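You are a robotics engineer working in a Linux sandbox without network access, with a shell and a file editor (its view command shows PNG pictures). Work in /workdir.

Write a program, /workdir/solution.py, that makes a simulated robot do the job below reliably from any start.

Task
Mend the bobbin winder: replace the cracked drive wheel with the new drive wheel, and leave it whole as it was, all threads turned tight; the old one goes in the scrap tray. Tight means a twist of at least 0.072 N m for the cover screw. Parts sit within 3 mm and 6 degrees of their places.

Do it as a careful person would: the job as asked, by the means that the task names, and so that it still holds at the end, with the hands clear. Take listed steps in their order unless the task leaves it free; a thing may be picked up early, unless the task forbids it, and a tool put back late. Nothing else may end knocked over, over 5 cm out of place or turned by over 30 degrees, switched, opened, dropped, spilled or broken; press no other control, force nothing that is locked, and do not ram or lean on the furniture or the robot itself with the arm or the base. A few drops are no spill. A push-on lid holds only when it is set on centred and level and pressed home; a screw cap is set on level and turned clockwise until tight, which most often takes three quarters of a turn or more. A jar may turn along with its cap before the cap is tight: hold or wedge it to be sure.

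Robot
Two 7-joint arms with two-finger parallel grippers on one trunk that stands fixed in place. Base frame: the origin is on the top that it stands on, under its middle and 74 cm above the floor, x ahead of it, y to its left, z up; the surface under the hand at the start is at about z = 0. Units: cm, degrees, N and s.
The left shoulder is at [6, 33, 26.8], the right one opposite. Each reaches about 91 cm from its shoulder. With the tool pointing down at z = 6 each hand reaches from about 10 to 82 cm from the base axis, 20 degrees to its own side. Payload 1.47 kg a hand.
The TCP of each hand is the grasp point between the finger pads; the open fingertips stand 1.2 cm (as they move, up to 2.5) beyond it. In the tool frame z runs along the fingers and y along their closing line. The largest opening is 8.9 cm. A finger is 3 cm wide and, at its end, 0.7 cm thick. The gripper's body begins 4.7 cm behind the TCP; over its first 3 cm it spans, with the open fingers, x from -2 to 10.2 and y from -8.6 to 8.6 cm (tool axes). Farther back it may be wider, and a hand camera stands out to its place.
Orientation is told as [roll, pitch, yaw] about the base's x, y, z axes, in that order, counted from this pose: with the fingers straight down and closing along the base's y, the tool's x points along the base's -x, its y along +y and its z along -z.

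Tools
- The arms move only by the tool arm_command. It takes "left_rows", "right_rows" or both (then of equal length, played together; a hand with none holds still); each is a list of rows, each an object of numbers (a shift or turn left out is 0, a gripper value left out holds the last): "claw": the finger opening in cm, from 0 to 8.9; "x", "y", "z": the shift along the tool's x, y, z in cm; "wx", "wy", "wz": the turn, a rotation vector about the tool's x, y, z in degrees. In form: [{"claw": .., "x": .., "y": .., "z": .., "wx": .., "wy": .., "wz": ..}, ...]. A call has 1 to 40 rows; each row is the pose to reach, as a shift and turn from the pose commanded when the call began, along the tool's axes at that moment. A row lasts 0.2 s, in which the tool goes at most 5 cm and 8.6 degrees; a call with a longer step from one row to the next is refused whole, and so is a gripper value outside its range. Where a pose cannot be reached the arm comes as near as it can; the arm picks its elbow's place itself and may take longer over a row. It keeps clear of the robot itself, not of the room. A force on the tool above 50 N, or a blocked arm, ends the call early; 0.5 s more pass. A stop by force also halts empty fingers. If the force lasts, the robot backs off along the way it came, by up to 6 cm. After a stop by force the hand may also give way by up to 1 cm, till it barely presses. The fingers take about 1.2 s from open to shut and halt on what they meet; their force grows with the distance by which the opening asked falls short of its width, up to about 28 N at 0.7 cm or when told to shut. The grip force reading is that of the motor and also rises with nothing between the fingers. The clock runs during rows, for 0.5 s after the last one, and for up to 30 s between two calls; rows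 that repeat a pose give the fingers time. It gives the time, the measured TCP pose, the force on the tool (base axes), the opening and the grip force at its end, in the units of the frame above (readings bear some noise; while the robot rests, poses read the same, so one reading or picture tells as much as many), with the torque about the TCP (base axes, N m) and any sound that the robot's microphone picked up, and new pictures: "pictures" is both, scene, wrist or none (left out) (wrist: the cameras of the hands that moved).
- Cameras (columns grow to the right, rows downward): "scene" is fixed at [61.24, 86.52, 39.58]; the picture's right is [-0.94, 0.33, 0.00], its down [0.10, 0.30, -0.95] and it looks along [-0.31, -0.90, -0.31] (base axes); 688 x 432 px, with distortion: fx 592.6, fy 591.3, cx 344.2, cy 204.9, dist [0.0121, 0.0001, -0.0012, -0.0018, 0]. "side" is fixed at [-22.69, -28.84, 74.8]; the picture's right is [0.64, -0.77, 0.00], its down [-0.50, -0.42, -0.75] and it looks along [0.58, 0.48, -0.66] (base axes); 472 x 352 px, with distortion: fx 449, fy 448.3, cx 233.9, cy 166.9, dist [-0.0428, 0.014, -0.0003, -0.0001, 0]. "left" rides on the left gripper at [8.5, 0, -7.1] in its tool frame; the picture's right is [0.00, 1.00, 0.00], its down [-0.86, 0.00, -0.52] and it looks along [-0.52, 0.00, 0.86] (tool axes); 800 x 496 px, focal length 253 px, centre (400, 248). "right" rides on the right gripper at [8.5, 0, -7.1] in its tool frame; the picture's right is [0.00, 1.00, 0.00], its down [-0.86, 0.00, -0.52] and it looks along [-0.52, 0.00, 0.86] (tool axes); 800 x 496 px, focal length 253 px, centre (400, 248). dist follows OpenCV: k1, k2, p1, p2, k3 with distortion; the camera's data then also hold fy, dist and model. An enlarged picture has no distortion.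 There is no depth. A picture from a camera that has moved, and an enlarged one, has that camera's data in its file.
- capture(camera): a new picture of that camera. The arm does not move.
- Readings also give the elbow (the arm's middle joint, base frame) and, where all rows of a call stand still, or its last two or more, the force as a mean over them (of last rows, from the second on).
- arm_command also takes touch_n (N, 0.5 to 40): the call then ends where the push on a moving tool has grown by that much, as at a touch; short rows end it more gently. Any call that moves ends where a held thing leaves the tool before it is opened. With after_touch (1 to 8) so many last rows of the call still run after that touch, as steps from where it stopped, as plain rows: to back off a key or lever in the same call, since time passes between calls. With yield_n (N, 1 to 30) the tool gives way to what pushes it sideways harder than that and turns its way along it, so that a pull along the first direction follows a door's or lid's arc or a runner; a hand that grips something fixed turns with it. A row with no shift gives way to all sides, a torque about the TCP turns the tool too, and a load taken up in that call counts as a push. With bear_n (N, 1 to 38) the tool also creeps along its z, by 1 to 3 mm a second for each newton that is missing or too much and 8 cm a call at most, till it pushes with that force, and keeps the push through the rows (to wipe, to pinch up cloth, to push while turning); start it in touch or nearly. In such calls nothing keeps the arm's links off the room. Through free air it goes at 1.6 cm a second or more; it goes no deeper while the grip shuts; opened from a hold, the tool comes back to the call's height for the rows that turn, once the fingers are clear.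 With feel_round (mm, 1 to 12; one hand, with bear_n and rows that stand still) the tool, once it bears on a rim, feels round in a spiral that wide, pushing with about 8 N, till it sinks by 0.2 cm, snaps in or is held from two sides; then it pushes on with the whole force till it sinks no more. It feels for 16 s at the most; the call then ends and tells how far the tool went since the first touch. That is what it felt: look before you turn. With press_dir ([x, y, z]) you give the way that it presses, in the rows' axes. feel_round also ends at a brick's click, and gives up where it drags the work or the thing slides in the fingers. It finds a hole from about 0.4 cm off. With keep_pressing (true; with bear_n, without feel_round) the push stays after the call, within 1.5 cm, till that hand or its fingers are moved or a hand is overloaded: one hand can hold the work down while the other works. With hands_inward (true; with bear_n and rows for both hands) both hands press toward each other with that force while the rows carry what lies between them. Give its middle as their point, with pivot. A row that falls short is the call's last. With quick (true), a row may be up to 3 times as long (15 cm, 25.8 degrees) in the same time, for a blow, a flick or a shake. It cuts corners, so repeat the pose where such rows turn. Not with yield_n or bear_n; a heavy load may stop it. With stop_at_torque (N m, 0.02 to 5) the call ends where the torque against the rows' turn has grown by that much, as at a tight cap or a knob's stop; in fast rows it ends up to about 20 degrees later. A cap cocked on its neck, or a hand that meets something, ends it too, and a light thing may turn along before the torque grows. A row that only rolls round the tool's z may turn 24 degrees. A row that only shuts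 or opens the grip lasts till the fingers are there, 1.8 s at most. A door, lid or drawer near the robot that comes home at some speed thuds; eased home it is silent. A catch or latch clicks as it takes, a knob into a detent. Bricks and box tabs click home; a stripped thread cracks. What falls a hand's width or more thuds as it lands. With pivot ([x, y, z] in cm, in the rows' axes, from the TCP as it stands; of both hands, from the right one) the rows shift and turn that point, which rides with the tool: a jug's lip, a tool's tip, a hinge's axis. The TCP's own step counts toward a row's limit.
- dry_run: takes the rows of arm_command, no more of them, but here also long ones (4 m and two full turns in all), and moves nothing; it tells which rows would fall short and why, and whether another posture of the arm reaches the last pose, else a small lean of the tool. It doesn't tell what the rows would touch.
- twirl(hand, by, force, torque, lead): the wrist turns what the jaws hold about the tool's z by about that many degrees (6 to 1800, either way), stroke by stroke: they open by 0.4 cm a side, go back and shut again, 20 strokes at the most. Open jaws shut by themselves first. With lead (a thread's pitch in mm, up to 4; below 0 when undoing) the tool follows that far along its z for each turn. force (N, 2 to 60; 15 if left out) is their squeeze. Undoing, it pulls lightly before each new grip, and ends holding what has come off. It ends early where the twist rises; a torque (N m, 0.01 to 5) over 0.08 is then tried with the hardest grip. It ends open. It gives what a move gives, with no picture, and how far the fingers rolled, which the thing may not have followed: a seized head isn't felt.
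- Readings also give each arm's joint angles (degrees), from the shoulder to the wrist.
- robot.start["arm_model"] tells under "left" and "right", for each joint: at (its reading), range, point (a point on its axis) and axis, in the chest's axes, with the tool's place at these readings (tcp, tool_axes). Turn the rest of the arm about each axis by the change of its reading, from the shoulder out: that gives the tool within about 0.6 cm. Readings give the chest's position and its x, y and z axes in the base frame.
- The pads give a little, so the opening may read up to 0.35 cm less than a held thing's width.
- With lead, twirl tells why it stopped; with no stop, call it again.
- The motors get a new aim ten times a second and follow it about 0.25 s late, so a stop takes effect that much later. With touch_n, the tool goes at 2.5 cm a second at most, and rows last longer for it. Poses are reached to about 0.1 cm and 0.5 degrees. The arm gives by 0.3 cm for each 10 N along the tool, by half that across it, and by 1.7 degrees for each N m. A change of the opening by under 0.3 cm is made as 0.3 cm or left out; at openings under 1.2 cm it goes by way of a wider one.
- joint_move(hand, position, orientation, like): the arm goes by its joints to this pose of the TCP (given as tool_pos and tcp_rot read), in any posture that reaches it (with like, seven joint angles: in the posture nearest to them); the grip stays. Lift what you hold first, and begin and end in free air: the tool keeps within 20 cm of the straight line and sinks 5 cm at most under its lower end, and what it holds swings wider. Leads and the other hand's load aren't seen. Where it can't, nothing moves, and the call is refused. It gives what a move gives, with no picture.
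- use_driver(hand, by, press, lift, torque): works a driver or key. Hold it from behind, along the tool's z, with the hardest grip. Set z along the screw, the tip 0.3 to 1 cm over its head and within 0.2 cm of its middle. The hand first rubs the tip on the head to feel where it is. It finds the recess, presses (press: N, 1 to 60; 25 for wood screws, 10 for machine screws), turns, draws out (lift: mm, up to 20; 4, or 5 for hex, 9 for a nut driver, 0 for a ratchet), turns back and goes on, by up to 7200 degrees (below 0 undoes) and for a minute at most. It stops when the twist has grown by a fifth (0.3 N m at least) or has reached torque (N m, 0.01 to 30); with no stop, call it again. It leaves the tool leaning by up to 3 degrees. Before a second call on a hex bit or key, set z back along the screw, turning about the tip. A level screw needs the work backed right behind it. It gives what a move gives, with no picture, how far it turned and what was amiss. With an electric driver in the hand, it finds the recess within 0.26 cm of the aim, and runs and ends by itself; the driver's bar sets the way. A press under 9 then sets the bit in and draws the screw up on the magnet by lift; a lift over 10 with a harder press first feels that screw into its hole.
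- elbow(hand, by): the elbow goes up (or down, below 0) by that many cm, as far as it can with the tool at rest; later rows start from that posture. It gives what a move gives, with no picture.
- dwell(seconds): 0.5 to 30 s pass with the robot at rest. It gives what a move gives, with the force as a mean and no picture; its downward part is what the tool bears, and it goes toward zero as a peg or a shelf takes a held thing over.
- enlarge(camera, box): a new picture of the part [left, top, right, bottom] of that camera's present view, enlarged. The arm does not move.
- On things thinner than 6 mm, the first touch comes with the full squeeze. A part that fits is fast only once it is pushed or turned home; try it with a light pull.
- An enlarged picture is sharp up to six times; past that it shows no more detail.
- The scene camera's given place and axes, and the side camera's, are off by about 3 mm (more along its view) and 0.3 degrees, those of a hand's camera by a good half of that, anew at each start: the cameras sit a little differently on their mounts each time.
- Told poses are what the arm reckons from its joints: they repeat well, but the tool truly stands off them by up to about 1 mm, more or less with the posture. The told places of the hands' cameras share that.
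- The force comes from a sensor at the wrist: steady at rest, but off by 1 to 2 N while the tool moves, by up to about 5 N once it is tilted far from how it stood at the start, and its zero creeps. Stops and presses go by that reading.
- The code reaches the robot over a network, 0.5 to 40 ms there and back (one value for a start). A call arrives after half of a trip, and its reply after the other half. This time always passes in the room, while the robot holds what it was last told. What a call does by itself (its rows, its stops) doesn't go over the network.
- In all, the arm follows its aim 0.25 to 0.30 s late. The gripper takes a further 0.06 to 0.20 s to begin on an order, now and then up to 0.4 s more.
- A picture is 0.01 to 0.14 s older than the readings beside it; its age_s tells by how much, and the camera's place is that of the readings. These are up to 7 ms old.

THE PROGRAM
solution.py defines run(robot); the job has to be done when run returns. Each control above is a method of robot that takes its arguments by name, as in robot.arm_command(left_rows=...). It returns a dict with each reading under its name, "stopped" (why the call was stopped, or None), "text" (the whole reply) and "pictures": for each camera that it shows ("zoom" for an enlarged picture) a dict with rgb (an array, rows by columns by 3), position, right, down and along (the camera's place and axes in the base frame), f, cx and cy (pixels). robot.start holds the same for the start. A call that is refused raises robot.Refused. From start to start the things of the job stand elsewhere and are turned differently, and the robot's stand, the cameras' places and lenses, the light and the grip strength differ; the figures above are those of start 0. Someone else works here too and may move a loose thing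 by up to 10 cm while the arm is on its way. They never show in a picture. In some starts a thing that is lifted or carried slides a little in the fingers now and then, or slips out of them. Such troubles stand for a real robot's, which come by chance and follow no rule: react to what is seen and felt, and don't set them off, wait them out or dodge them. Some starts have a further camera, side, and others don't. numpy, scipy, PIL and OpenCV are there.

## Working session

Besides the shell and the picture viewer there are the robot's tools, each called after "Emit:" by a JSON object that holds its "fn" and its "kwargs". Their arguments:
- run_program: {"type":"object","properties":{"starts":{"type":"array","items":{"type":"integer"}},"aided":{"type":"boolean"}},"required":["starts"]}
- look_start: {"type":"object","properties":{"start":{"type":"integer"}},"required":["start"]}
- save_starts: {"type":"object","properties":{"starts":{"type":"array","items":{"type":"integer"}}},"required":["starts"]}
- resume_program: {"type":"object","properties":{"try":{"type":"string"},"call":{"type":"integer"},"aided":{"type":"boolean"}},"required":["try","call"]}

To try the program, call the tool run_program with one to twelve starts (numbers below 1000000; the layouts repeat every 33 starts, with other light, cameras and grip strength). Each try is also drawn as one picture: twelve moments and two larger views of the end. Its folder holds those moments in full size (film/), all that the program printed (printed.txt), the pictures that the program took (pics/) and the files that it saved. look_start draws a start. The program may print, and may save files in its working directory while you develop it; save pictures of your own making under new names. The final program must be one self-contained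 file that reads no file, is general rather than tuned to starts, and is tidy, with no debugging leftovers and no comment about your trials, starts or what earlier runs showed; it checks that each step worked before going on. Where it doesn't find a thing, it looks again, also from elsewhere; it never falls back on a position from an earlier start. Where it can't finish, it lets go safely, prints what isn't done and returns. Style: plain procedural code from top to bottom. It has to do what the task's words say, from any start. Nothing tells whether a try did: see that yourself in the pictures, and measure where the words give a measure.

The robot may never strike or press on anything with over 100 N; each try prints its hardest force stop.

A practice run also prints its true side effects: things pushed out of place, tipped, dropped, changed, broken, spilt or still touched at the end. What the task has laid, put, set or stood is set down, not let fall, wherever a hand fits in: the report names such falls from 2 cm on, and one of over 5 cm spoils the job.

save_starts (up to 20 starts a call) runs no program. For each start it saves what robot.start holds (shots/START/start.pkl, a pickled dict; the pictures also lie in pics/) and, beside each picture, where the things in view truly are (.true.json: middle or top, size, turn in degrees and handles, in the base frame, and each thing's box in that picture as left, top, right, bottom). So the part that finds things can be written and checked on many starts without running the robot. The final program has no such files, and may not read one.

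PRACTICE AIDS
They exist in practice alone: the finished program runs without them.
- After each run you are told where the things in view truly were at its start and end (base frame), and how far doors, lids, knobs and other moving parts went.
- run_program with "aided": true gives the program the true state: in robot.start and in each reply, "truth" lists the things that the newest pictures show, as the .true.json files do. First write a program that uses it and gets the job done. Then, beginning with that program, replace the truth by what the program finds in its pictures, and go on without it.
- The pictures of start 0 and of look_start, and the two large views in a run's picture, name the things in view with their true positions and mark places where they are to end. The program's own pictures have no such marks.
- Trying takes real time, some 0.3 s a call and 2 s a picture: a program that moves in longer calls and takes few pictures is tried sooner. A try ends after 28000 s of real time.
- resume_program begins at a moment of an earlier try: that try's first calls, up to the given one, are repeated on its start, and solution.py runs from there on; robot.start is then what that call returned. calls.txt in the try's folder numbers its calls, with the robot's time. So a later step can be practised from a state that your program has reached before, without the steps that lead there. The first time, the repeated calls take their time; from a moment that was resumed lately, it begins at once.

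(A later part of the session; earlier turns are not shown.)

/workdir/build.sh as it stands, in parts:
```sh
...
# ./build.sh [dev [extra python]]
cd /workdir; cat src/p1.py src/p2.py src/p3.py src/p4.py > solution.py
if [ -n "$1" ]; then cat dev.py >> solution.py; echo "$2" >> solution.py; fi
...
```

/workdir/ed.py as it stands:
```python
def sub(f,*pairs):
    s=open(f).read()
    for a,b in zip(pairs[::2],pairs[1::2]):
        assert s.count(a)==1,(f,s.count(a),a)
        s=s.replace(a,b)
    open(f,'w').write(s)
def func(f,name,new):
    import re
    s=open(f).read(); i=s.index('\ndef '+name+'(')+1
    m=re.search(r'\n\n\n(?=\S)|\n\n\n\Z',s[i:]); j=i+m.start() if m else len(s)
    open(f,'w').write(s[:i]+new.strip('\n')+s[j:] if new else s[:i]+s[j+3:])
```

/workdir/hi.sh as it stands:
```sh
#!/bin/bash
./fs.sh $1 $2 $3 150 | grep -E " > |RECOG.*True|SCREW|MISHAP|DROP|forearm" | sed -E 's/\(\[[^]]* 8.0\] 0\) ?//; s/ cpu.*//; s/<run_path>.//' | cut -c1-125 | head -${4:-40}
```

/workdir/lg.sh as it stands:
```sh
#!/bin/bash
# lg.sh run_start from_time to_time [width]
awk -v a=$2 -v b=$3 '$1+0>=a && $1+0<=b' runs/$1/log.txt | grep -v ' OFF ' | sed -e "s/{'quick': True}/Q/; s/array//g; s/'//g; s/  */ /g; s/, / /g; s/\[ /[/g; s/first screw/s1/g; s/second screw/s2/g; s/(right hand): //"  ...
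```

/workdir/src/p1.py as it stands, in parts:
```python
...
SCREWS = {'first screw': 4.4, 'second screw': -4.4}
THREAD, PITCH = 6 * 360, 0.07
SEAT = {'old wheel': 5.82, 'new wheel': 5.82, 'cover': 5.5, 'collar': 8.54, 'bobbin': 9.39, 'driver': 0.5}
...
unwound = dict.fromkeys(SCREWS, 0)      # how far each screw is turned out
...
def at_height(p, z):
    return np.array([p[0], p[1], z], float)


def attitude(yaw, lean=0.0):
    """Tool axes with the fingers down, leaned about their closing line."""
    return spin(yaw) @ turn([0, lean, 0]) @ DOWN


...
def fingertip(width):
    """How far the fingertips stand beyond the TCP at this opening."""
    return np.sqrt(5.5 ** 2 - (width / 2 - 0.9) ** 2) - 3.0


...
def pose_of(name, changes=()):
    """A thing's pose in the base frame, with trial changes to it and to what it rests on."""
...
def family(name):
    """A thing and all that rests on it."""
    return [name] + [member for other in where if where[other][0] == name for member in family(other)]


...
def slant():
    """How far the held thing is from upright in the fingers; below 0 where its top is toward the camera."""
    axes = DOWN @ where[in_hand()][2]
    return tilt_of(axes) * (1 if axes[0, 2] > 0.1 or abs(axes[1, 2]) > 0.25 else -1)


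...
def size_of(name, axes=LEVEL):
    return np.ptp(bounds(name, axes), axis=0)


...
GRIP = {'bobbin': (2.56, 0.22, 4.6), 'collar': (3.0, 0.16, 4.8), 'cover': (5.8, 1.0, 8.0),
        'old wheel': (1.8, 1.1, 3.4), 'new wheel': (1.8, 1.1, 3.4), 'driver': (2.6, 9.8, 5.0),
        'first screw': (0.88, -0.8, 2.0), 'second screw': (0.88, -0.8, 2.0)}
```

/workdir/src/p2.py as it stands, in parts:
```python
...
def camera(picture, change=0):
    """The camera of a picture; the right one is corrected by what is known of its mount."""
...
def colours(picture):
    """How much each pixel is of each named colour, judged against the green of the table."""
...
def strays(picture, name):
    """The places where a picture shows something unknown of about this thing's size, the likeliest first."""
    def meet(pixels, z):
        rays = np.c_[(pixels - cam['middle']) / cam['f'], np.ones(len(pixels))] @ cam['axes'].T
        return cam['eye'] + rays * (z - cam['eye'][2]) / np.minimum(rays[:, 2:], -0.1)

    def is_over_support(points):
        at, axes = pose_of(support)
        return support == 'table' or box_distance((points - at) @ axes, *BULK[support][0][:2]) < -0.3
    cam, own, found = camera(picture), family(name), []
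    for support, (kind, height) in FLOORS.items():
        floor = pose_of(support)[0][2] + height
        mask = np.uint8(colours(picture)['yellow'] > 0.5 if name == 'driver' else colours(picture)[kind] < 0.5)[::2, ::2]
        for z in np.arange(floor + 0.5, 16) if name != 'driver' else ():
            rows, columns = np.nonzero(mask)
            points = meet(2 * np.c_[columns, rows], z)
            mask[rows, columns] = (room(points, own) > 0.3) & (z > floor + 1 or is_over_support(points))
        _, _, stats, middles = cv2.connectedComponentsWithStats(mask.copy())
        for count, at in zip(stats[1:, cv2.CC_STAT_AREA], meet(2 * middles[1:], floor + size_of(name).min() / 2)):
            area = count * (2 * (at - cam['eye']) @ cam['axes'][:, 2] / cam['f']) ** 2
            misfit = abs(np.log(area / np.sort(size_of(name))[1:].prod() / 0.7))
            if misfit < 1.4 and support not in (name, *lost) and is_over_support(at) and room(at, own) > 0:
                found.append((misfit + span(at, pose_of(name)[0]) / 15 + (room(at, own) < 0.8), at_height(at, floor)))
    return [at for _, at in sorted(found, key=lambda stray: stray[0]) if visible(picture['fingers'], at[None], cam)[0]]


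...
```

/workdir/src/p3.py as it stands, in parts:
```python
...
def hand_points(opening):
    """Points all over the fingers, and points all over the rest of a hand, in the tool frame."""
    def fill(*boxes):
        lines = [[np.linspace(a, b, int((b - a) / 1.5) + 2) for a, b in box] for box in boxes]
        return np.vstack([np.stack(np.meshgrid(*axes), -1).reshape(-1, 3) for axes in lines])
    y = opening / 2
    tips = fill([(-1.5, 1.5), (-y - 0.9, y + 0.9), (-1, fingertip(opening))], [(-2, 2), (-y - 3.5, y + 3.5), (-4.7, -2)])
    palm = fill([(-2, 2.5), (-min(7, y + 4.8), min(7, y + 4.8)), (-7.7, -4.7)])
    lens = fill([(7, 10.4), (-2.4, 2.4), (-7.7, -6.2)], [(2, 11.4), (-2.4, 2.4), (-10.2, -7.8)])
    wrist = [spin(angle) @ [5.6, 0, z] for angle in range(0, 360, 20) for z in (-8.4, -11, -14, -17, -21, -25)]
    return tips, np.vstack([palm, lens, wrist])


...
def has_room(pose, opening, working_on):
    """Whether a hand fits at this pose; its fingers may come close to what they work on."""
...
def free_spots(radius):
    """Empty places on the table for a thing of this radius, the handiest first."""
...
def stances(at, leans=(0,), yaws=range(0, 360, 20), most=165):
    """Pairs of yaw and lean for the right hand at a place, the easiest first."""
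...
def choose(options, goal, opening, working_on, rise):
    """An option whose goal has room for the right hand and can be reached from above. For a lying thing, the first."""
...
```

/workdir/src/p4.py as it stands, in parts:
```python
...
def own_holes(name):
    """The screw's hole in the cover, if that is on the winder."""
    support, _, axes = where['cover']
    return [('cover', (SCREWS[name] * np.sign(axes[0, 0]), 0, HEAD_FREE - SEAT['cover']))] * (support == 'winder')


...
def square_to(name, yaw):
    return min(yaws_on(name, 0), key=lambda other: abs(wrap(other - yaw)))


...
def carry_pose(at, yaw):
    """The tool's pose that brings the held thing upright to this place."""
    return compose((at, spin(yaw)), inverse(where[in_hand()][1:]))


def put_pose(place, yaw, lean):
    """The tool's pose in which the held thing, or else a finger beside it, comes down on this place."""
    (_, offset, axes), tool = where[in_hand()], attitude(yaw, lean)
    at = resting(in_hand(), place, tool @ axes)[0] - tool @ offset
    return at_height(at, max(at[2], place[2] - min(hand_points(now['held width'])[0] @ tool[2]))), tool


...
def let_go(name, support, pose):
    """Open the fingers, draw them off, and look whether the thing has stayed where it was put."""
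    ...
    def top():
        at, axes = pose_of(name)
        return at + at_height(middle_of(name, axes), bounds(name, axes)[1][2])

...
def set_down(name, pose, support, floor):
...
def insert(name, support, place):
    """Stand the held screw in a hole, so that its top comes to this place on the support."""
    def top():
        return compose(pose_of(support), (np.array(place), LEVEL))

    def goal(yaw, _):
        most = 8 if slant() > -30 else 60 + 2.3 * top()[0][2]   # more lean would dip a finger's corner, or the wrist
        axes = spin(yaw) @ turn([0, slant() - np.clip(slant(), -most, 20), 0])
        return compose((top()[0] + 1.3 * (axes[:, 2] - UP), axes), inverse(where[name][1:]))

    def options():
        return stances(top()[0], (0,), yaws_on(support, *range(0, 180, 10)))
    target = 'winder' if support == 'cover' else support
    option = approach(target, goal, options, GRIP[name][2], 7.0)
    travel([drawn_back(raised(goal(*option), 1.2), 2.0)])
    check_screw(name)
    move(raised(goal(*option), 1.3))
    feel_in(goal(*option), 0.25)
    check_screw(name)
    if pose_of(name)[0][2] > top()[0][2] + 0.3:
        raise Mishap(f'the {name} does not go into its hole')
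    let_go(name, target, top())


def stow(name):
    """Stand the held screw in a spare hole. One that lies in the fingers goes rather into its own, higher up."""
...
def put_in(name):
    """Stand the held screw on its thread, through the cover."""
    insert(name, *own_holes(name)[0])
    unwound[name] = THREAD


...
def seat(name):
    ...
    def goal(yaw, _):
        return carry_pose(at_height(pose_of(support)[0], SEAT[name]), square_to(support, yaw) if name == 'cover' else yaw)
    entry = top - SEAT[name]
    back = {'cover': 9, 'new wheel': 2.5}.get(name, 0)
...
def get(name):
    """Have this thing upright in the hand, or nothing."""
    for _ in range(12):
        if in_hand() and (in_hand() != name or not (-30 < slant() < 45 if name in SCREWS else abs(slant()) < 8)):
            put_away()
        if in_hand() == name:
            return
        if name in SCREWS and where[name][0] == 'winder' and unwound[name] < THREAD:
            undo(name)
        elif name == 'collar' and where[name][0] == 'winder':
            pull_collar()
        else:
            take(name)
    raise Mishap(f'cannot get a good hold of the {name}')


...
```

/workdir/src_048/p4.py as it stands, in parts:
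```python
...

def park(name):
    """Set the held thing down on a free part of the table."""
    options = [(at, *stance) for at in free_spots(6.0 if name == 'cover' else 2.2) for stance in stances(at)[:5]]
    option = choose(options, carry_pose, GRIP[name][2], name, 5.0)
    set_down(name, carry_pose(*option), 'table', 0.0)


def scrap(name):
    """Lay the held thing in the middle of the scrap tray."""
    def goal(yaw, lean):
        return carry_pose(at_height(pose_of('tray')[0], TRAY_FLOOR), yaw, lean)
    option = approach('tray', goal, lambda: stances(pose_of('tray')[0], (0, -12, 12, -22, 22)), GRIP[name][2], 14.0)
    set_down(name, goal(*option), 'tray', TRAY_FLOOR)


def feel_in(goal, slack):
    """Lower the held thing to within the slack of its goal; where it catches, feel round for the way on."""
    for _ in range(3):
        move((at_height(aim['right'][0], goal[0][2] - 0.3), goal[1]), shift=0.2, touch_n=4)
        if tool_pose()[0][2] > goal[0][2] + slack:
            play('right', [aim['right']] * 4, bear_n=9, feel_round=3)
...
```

```bash
cd /workdir && grep -n -B8 -A3 "does not come free" runs/079_start105/log.txt | grep -v "  fit " | cut -c1-220 | head -50; cat fs.sh fq.sh
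```

```text
219- 254.6 #194     r 1  [33.29, -20.63, 12.4] [0.1, -13.0, -141.3] F [-0.3, -0.4, 0.5] T 0.01 w 2.0 el 52 J7 16   
220- 255.8 #195     r 3 {'touch_n': 5} [33.02, -20.81, 11.21] [0.2, -13.0, -141.3] F [-0.6, -0.4, 0.3] T 0.01 w 2.0 el 53 J7 16   
221- 256.9 #196     r 1  [33.04, -20.83, 11.2] [0.3, -12.9, -141.3] F [0.3, -1.5, 0.4] T 0.0 w 0.87 el 53 J7 16   
222- 258.0 #197     r 12 {'touch_n': 12} [33.03, -20.86, 11.22] [0.2, -13.1, -141.3] F [0.6, -1.2, 0.7] T 0.0 w 0.87 el 53 J7 16 ('held', array([ 32.87, -20.99,   9.32])) stopped in row 3 (right hand): TOUCH 
223- 258.8 #198     r 1  [33.04, -20.88, 11.22] [-0.4, -13.0, -141.1] F [1.1, -0.6, -0.2] T 0.03 w 0.87 el 53 J7 15 ('held', array([ 32.87, -21.  ,   9.32]))  
224- 260.0 #199     r 1  [33.04, -20.88, 11.22] [-0.5, -13.0, -141.1] F [-0.6, -0.1, 0.6] T 0.02 w 2.0 el 53 J7 15   
225- 260.9 #200     r 2  [34.02, -20.17, 16.35] [-0.5, -12.9, -141.1] F [-0.4, -0.2, 0.4] T 0.01 w 2.0 el 52 J7 15   
227: 260.9 #201 MISHAP <run_path>.Mishap: the first screw does not come free
228- 260.9 #203    truth [('in winder', [31.5, -20.9, 5.5], -6.0, 0), ('ive wheel', [36.5, -39.7, 1.1], -48.0, 0), ('eel cover', [28.5, -20.5, 7.0], -6.0, 0), ('bobbin', [23.6, -6.5, 0.6], 33.0, 0), ('ver screw', [24.1, 
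229- 262.2 #204     r 1  [34.01, -20.17, 16.34] [-0.5, -13.0, -141.1] F [-0.5, -0.3, 0.3] T 0.0 w 4.99 el 52 J7 15   
230- 264.8 #205     r 2 {'touch_n': 10} [33.99, -20.11, 21.35] [-0.5, -13.0, -141.1] F [-0.5, -0.2, 0.2] T 0.01 w 4.99 el 52 J7 15   
#!/bin/bash
# compact view: fs.sh run t0 t1 [width]
./lg.sh $1 $2 $3 400 | grep -v " fit " | sed -E 's/\[?(stops so far|hardest press).*//; s/^ *([0-9]+)\.[0-9]/\1/; s/touch_n: /t/; s/stopped in row/row/; s/ T / T/; s/ w / w/; s/ el / e/; s/ J7 / J/; s/\(held \((.*)\)\)/h\1/' | cut -c1-${4:-170}
#!/bin/bash
./fs.sh $1 $2 $3 ${4:-185} | grep -v -E "search|OFF|truth|elbow|RECOG.* False" | awk '/unreach/{n++; next} {if(n) print "   unreach x" n; n=0; print}' | head -${5:-60}
```

```bash
cd /workdir && ./hi.sh 079_start125 0 2000 40; ./hi.sh 079_start114 0 2000 30; grep -l "does not come free" runs/07[0-9]_*/log.txt
```

```text
23 #22 > take bobbin 
191 #125 > take s1 
202 #137 > insert s1 stand (-6 0 4.9) 13
205 #140 DROP s1 5
206 #141 MISHAP Mishap: the s1 slipped out of the fingers
211 #146 > take s1 
211 #149 RECOG 17 s1 [31.36 -32.51 0. ] True [31.51 -32.49 0.39] 78 [([31.5 -32.5 0.4] 77)]
217 #153 RECOG 18 s1 [31.43 -32.54 -0. ] True [31.48 -32.48 0.39] 78 [([31.5 -32.5 0.4] 77)]
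226 #161 > park s1 78
234 #168 > take s1 
234 #170 RECOG 20 s1 [37.16 -0.59 0. ] True [36.98 -0.39 0.39] 78 [([36.9 -0.4 0.4] 78)]
238 #174 RECOG 21 s1 [37.05 -0.47 0. ] True [36.99 -0.47 0.39] 78 [([36.9 -0.4 0.4] 78)]
242 #178 RECOG 22 s1 [37.05 -0.55 0. ] True [36.96 -0.41 0.39] 78 [([36.9 -0.4 0.4] 78)]
251 #186 > park s1 78
257 #193 > take s1 
257 #195 RECOG 24 s1 [36.92 -0.4 0. ] True [36.74 -0.33 0.39] 78 [([36.7 -0.3 0.4] 78)]
260 #199 RECOG 25 s1 [36.8 -0.41 -0. ] True [36.73 -0.35 0.39] 78 [([36.7 -0.3 0.4] 78)]
269 #207 > park s1 78
275 #214 > take s1 
275 #216 RECOG 27 s1 [36.99 -0.52 0. ] True [36.78 -0.41 0.39] 78 [([36.8 -0.4 0.4] 78)]
278 #220 RECOG 28 s1 [36.84 -0.49 -0. ] True [36.85 -0.39 0.39] 78 [([36.8 -0.4 0.4] 78)]
287 #228 > park s1 78
293 #235 > take s1 
293 #237 RECOG 30 s1 [36.97 -0.5 0. ] True [36.8 -0.39 0.39] 78 [([36.7 -0.4 0.4] 78)]
298 #241 RECOG 31 s1 [36.87 -0.46 -0. ] True [37.04 -0.59 0.8 ] 180 [([36.7 -0.4 0.4] 78)]
301 #245 RECOG 32 s1 [37.04 -0.59 -0. ] True [36.76 -0.4 0.39] 78 [([36.7 -0.4 0.4] 78)]
309 #253 > park s1 78
316 #260 > take s1 
316 #262 RECOG 34 s1 [36.87 -0.39 0. ] True [36.69 -0.46 0.39] 78 [([36.6 -0.4 0.4] 78)]
321 #266 RECOG 35 s1 [36.76 -0.39 0. ] True [36.72 -0.47 0.39] 78 [([36.6 -0.4 0.4] 78)]
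327 #273 > park s1 78
333 #280 > take s1 
333 #282 RECOG 37 s1 [36.76 -0.29 0. ] True [36.74 -0.53 0.39] 78 [([36.7 -0.5 0.4] 78)]
336 #286 RECOG 38 s1 [36.82 -0.47 -0. ] True [36.74 -0.52 0.39] 78 [([36.7 -0.5 0.4] 78)]
343 #293 > park s1 78
349 #300 > take s1 
349 #302 RECOG 40 s1 [36.77 -0.37 0. ] True [36.74 -0.51 0.39] 78 [([36.7 -0.5 0.4] 78)]
352 #306 RECOG 41 s1 [36.82 -0.44 0. ] True [36.72 -0.52 0.39] 78 [([36.7 -0.5 0.4] 78)]
359 #313 > park s1 78
365 #320 > take s1 
27 #25 > take bobbin 
214 #135 > take s1 
225 #147 > insert s1 stand (-6 0 4.9) 13
227 #150 DROP s1 4
228 #151 MISHAP Mishap: the s1 slipped out of the fingers
233 #156 > take s1 
233 #164 > hunt s1 
285 #230 MISHAP Mishap: the s1 is nowhere to be seen
296 #235 > take s1 
296 #243 > hunt s1 
327 #282 RECOG 91 s1 [46.25 -23.21 0. ] True [45.88 -22.85 0.39] 78 [([46.0 -23.0 0.5] 63)]
327 #282 > drag s1 
332 #288 RECOG 94 s1 [46.22 -23.21 0. ] True [45.87 -23.03 0.39] 78 [([46.0 -23.0 0.5] 63)]
346 #295 > take s1 
346 #302 > hunt s1 
353 #307 RECOG 100 s1 [46.43 -22.85 0. ] True [46.34 -21.92 0.39] 78 [([46.4 -21.9 0.4] 78)]
358 #311 RECOG 101 s1 [46.39 -22. -0. ] True [46.37 -21.92 0.39] 78 [([46.4 -21.9 0.4] 78)]
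367 #319 > park s1 78
375 #326 > take s1 
375 #328 RECOG 103 s1 [35.38 -7.89 0. ] True [35.23 -8.04 0.39] 78 [([35.3 -8.1 0.4] 78)]
380 #332 RECOG 104 s1 [35.28 -7.96 0. ] True [35.24 -8.06 0.39] 78 [([35.3 -8.1 0.4] 78)]
389 #340 > park s1 78
395 #347 > take s1 
395 #349 RECOG 106 s1 [35.35 -8.18 0. ] True [35.13 -8.02 0.39] 78 [([35.2 -8.0 0.4] 78)]
400 #353 RECOG 107 s1 [35.2 -8.09 0. ] True [35.19 -8.06 0.39] 78 [([35.2 -8.0 0.4] 78)]
409 #361 > insert s1 cover (np.float64(4.4) 0 3.75) -78
419 #378 SCREW 109 0.77 0.84 -74 [-0.1 0.01 -0.01] [25.47 -23.23 11.59] ([25.6 -23.3 11.6] 2)
425 #381 SCREW 110 0.85 0.85 -74 [-0.09 -0. -0. ] [25.55 -23.3 8.44] ([25.5 -23.2 8.5] 0)
432 #388 > take s1 
442 #405 MISHAP Mishap: the s1 does not come free
runs/078_start115/log.txt
runs/078_start122/log.txt
runs/078_start123/log.txt
runs/078_start125/log.txt
runs/078_start136/log.txt
runs/079_start105/log.txt
runs/079_start114/log.txt
```

```bash
cd /workdir && for r in 078_start115 078_start122 078_start123 078_start125 078_start136 079_start105 079_start114; do echo == $r; grep -E "touch_n': 12|come free" runs/$r/log.txt | cut -c1-200 | head -12; done; grep "TOUCH" runs/079_start105/log.txt | cut -c1-170 | head -20
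```

```text
== 078_start115
  41.0 #38     r 8 {'touch_n': 12} [20.17, -15.89, 14.93] [-0.1, -0.1, -139.8] F [0.2, -0.1, -0.3] T 0.0 w 2.53 el 50 J7 15 ('held', array([ 20.15, -15.91,  12.25]))  
 230.4 #199     r 6 {'touch_n': 12} [19.39, -15.58, 10.96] [0.3, -0.2, 136.1] F [-3.4, -0.5, -2.9] T 0.0 w 0.55 el 49 J7 75 ('held', array([ 19.88, -16.15,   8.93])) stopped in row 4 (right hand): TOU
 233.7 #202 MISHAP <run_path>.Mishap: the first screw does not come free
== 078_start122
  63.8 #37     r 8 {'touch_n': 12} [29.57, -19.63, 14.99] [-0.2, 0.0, -159.9] F [0.1, 0.0, -0.2] T -0.01 w 2.44 el 51 J7 -15 ('held', array([ 29.6 , -19.62,  12.25]))  
 222.3 #140     r 12 {'touch_n': 12} [34.05, -20.63, 15.78] [-0.1, -13.1, -164.8] F [-0.1, 0.2, -0.2] T 0.0 w 0.87 el 56 J7 2 ('held', array([ 33.79, -20.69,  13.88]))  
 250.1 #181     r 10 {'touch_n': 12} [28.61, -19.0, 11.02] [0.1, -0.2, 144.1] F [-5.4, 0.4, 0.2] T -0.03 w 0.55 el 53 J7 48 ('held', array([ 29.41, -19.58,   8.97])) stopped in row 3 (right hand): TOU
 266.9 #203     r 10 {'touch_n': 12} [29.79, -20.06, 10.98] [0.0, -0.2, -125.7] F [-5.0, 1.3, 0.0] T 0.01 w 0.55 el 55 J7 -20 ('held', array([ 29.4 , -19.75,   8.99])) stopped in row 3 (right hand): T
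 286.6 #228     r 10 {'touch_n': 12} [30.21, -20.57, 10.94] [0.3, 0.3, 55.5] F [-2.6, 1.1, -0.1] T 0.01 w 0.55 el 54 J7 134 ('held', array([ 29.81, -20.3 ,   8.91])) stopped in row 4 (right hand): TOU
 289.5 #232 MISHAP <run_path>.Mishap: the first screw does not come free
 374.5 #322     r 10 {'touch_n': 12} [27.28, -20.28, 11.07] [-0.1, -0.1, -1.8] F [-5.1, 1.5, 0.3] T 0.01 w 0.55 el 48 J7 -114 ('held', array([ 26.66, -20.22,   8.98])) stopped in row 3 (right hand): T
== 078_start123
  70.3 #37     r 8 {'touch_n': 12} [12.95, -2.42, 14.97] [-0.2, 0.2, -100.1] F [-0.3, 0.0, -0.7] T 0.0 w 2.56 el 55 J7 -18 ('held', array([12.94, -2.37, 12.24]))  
 231.5 #160     r 12 {'touch_n': 12} [13.46, -6.91, 11.22] [0.0, -13.4, -114.3] F [-1.0, -7.5, 0.8] T 0.04 w 0.92 el 56 J7 3 ('held', array([13.36, -7.12,  9.27])) stopped in row 3 (right hand): TOUCH
 234.5 #164 MISHAP <run_path>.Mishap: the first screw does not come free
 272.9 #202     r 12 {'touch_n': 12} [13.44, -7.0, 15.79] [0.0, -13.0, -114.9] F [-0.4, -0.1, -0.7] T 0.02 w 0.92 el 56 J7 2 ('held', array([13.32, -7.18, 13.82]))  
== 078_start125
  43.3 #37     r 8 {'touch_n': 12} [29.83, -12.39, 14.97] [0.1, -0.1, -140.0] F [-0.1, -0.1, -0.4] T -0.01 w 2.48 el 56 J7 -3 ('held', array([ 29.81, -12.42,  12.24]))  
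 199.4 #140     r 12 {'touch_n': 12} [31.98, -16.29, 15.79] [-0.1, -13.2, -138.6] F [0.0, -0.3, -0.1] T -0.01 w 0.88 el 56 J7 -10 ('held', array([ 31.78, -16.42,  13.89]))  
 227.8 #179     r 10 {'touch_n': 12} [29.55, -11.22, 10.98] [0.3, -0.4, 103.9] F [-3.8, -1.3, -0.1] T -0.04 w 0.56 el 54 J7 92 ('held', array([ 29.88, -12.16,   8.99])) stopped in row 3 (right hand): 
 231.6 #183 MISHAP <run_path>.Mishap: the first screw does not come free
 321.8 #277     r 10 {'touch_n': 12} [28.74, -11.23, 11.13] [0.3, 0.4, 9.9] F [-0.5, 4.1, -8.3] T 0.03 w 0.56 el 56 J7 -135 ('held', array([ 28.61, -10.74,   9.04])) stopped in row 4 (right hand): TOU
 340.9 #301     r 10 {'touch_n': 12} [28.5, -11.68, 11.03] [-0.3, -0.4, -109.3] F [1.0, 2.9, -1.3] T 0.0 w 0.56 el 56 J7 -30 ('held', array([ 28.69, -11.13,   9.02])) stopped in row 4 (right hand): TO
 343.8 #305 MISHAP <run_path>.Mishap: the first screw does not come free
== 078_start136
  50.2 #42     r 8 {'touch_n': 12} [23.76, -25.32, 14.89] [-0.2, -0.2, -160.0] F [0.3, 0.0, 0.1] T -0.01 w 2.53 el 46 J7 9 ('held', array([ 23.74, -25.29,  12.17]))  
 222.1 #173     r 10 {'touch_n': 12} [22.55, -24.69, 10.98] [0.3, -0.4, 143.8] F [-5.1, -4.1, 0.8] T -0.08 w 0.56 el 46 J7 56 ('held', array([ 23.45, -25.24,   8.95])) stopped in row 3 (right hand): T
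 240.9 #197     r 10 {'touch_n': 12} [23.79, -25.71, 10.98] [-0.1, -0.2, -125.7] F [-0.7, 0.5, 0.3] T -0.02 w 0.56 el 48 J7 -30 ('held', array([ 23.46, -25.4 ,   8.96])) stopped in row 3 (right hand):
 244.0 #201 MISHAP <run_path>.Mishap: the first screw does not come free
 333.2 #296     r 6 {'touch_n': 12} [25.77, -25.27, 13.21] [0.0, 0.0, -160.1] F [-0.1, -0.3, 0.0] T -0.01 w 0.88 el 49 J7 -2 ('held', array([ 24.23, -25.81,  11.23]))  
== 079_start105
  57.9 #34     r 8 {'touch_n': 12} [28.49, -20.49, 14.95] [-0.2, 0.0, -159.9] F [-0.1, -0.1, -0.2] T 0.0 w 2.53 el 53 J7 11 ('held', array([ 28.51, -20.47,  12.22]))  
 208.0 #137     r 12 {'touch_n': 12} [33.04, -20.87, 15.78] [-0.2, -13.0, -156.2] F [-0.5, -0.1, 0.3] T 0.01 w 0.87 el 56 J7 1 ('held', array([ 32.83, -20.96,  13.85]))  
 228.9 #161     r 6 {'touch_n': 12} [47.75, -20.52, 4.81] [0.1, 0.1, -44.4] F [-0.1, -0.1, 0.3] T 0.0 w 0.87 el 54 J7 -120 ('held', array([ 48.49, -21.18,   2.83]))  
 258.0 #197     r 12 {'touch_n': 12} [33.03, -20.86, 11.22] [0.2, -13.1, -141.3] F [0.6, -1.2, 0.7] T 0.0 w 0.87 el 53 J7 16 ('held', array([ 32.87, -20.99,   9.32])) stopped in row 3 (right hand): TO
 260.9 #201 MISHAP <run_path>.Mishap: the first screw does not come free
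 297.2 #239     r 12 {'touch_n': 12} [33.25, -21.0, 11.81] [0.0, -12.9, 173.9] F [-2.5, -1.3, 12.7] T 0.0 w 0.87 el 56 J7 26 ('held', array([ 33.08, -21.  ,   9.89])) stopped in row 3 (right hand): TO
== 079_start114
  69.3 #38     r 8 {'touch_n': 12} [21.16, -24.08, 14.99] [0.0, -0.1, -159.9] F [-0.4, -0.2, 0.3] T -0.01 w 2.51 el 43 J7 16 ('held', array([ 21.18, -24.06,  12.28]))  
 223.7 #146     r 12 {'touch_n': 12} [25.73, -23.18, 15.77] [0.0, -13.0, -154.3] F [-0.5, -0.4, 0.0] T -0.02 w 0.87 el 53 J7 8 ('held', array([ 25.55, -23.23,  13.78]))  
 365.3 #318     r 6 {'touch_n': 12} [46.81, -21.02, 4.8] [-0.1, 0.1, 66.1] F [-0.5, -0.3, 0.4] T -0.01 w 1.63 el 55 J7 133 ('held', array([ 47.08, -22.26,   2.74]))  
 387.2 #339     r 6 {'touch_n': 12} [36.83, -7.2, 4.74] [-0.3, 0.0, 27.9] F [-0.4, -0.6, 0.2] T 0.0 w 0.87 el 55 J7 -163 ('held', array([35.92, -7.7 ,  2.75]))  
 407.3 #360     r 6 {'touch_n': 12} [36.61, -9.23, 4.79] [-0.1, 0.0, 142.2] F [-0.1, -0.3, 0.4] T 0.0 w 0.87 el 56 J7 79 ('held', array([35.86, -8.64,  2.76]))  
 439.6 #401     r 12 {'touch_n': 12} [25.63, -23.11, 11.27] [0.1, -13.3, -124.2] F [-1.9, -2.5, 2.6] T 0.0 w 0.91 el 52 J7 1 ('held', array([ 25.52, -23.31,   9.29])) stopped in row 3 (right hand): TO
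 442.3 #405 MISHAP <run_path>.Mishap: the first screw does not come free
 481.1 #445     r 12 {'touch_n': 12} [25.63, -23.31, 15.85] [0.0, -13.1, -169.3] F [-0.2, -0.3, 0.5] T -0.01 w 0.87 el 54 J7 12 ('held', array([ 25.42, -23.36,  13.91]))  
  63.1 #39     r 11 {'touch_n': 3} [23.58, -6.52, 2.75] [0.1, 0.2, -120.3] F [-0.2, -0.2, 0.3] T 0.01 w 2.53 el 56 J7 -3 ('held', array([23.6 , -6.5 ,  0.02])) stopped in
  77.2 #53     l 9 {'touch_n': 4} [24.43, -17.77, 11.16] [-0.1, -45.1, -34.0] F [-0.5, -0.2, 1.5] T 0.04 w 0.0 el 54 J7 -58  stopped in row 9 (left hand): TOUCH 
 110.3 #81     r 11 {'touch_n': 3} [42.57, -7.47, 2.66] [0.0, 0.3, -140.0] F [-0.1, -0.2, 0.4] T 0.01 w 2.99 el 53 J7 -7 ('held', array([42.59, -7.48,  0.07])) stopped in
 119.8 #91     r 12 {'touch_n': 3} [32.9, -20.95, 10.93] [0.0, 0.0, -160.2] F [-0.3, 0.0, 0.9] T 0.02 w 2.0 el 56 J7 7  stopped in row 11 (right hand): TOUCH 
 198.4 #125     r 17 {'touch_n': 3} [32.87, -21.0, 11.71] [-0.1, -0.1, -160.1] F [-0.1, 0.0, 0.5] T 0.01 w 0.0 el 56 J7 5  stopped in row 8 (right hand): TOUCH 
 244.5 #179     r 9 {'touch_n': 4} [32.14, -22.44, 10.78] [1.2, 75.8, -116.2] F [0.7, 0.0, 1.6] T 0.07 w 0.87 el 25 J7 -82 ('held', array([ 32.91, -20.96,   9.32])) stopp
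 258.0 #197     r 12 {'touch_n': 12} [33.03, -20.86, 11.22] [0.2, -13.1, -141.3] F [0.6, -1.2, 0.7] T 0.0 w 0.87 el 53 J7 16 ('held', array([ 32.87, -20.99,   9.32])) sto
 272.3 #215     r 12 {'touch_n': 3} [32.84, -21.05, 10.92] [0.0, 0.1, 179.9] F [-0.5, -0.2, 0.9] T 0.01 w 2.0 el 56 J7 31  stopped in row 11 (right hand): TOUCH 
 289.4 #225     r 17 {'touch_n': 3} [32.86, -21.08, 11.73] [0.0, -0.1, -179.9] F [0.0, -0.2, 0.9] T 0.01 w 0.0 el 55 J7 29  stopped in row 9 (right hand): TOUCH 
 297.2 #239     r 12 {'touch_n': 12} [33.25, -21.0, 11.81] [0.0, -12.9, 173.9] F [-2.5, -1.3, 12.7] T 0.0 w 0.87 el 56 J7 26 ('held', array([ 33.08, -21.  ,   9.89])) sto
```

```bash
cd /workdir && cat > e1.py <<'EOF'
from ed import *
f='src/p4.py'
func(f,'park','''
def park(name):
    """Set the held thing down on a free part of the table, as nearly upright as the hand can lean.

    One that cannot stand is laid down. One that lies the wrong way round in the fingers goes where
    the hand can take it again from any side.
    """
    def is_cramped(at):
        return not all(has_room((at_height(at, 2.6), attitude(yaw)), 4, name) for yaw in range(0, 360, 30))
    wanted = -slant() if slant() < 45 else 0
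    if name in (*SCREWS, 'driver'):
        wanted = 0 if 45 < abs(slant()) < 135 else 90
    leans = sorted({min(wanted, most) for most in (90, 78, 70, 64, 56)}, reverse=True)
    spots = free_spots(max(2.2, 0.55 * size_of(name).max()))
    if slant() > 45:
        spots.sort(key=is_cramped)
    options = [(at, yaw, lean) for lean in leans for at in spots for yaw, _ in stances(at)[:6]]
    option = choose(options, put_pose, GRIP[name][2], name, 5.0)
    set_down(name, put_pose(*option), 'table', 0.0)
''')
sub(f,"""    let_go(name, target, top())
""","""    let_go(name, target, top())
    if support == 'cover':
        unwound[name] = THREAD
""","""    insert(name, *own_holes(name)[0])
    unwound[name] = THREAD
""","""    insert(name, *own_holes(name)[0])
""","and unwound[name] < THREAD:","and unwound[name] <= THREAD:")
EOF
python3 e1.py && awk 'length>120{print FILENAME": "FNR": "length}' src/*.py; ./build.sh dev ""
```

```text
src/p2.py: 102: 121
src/p3.py: 9: 121
src/p4.py: 608: 122
2025 solution.py
```

```bash
cd /workdir && cat > e1.py <<'EOF'
from ed import *
sub('src/p2.py',"""        mask = np.uint8(colours(picture)['yellow'] > 0.5 if name == 'driver' else colours(picture)[kind] < 0.5)[::2, ::2]
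""","""        mask = np.uint8(shown['yellow'] > 0.5 if name == 'driver' else shown[kind] < 0.5)[::2, ::2]
""","    cam, own, found = camera(picture), family(name), []","    cam, shown, own, found = camera(picture), colours(picture), family(name), []")
sub('src/p3.py',"""    tips = fill([(-1.5, 1.5), (-y - 0.9, y + 0.9), (-1, fingertip(opening))], [(-2, 2), (-y - 3.5, y + 3.5), (-4.7, -2)])
""","""    tips = fill([(-1.5, 1.5), (-y - 0.9, y + 0.9), (-1, fingertip(opening))],
                [(-2, 2), (-y - 3.5, y + 3.5), (-4.7, -2)])
""")
sub('src/p4.py',"""        return carry_pose(at_height(pose_of(support)[0], SEAT[name]), square_to(support, yaw) if name == 'cover' else yaw)
""","""        at = at_height(pose_of(support)[0], SEAT[name])
        return carry_pose(at, square_to(support, yaw) if name == 'cover' else yaw)
""")
EOF
python3 e1.py; awk 'length>120{print FILENAME": "FNR": "length}' src/*.py; ./build.sh dev ""
```

```text
2027 solution.py
```

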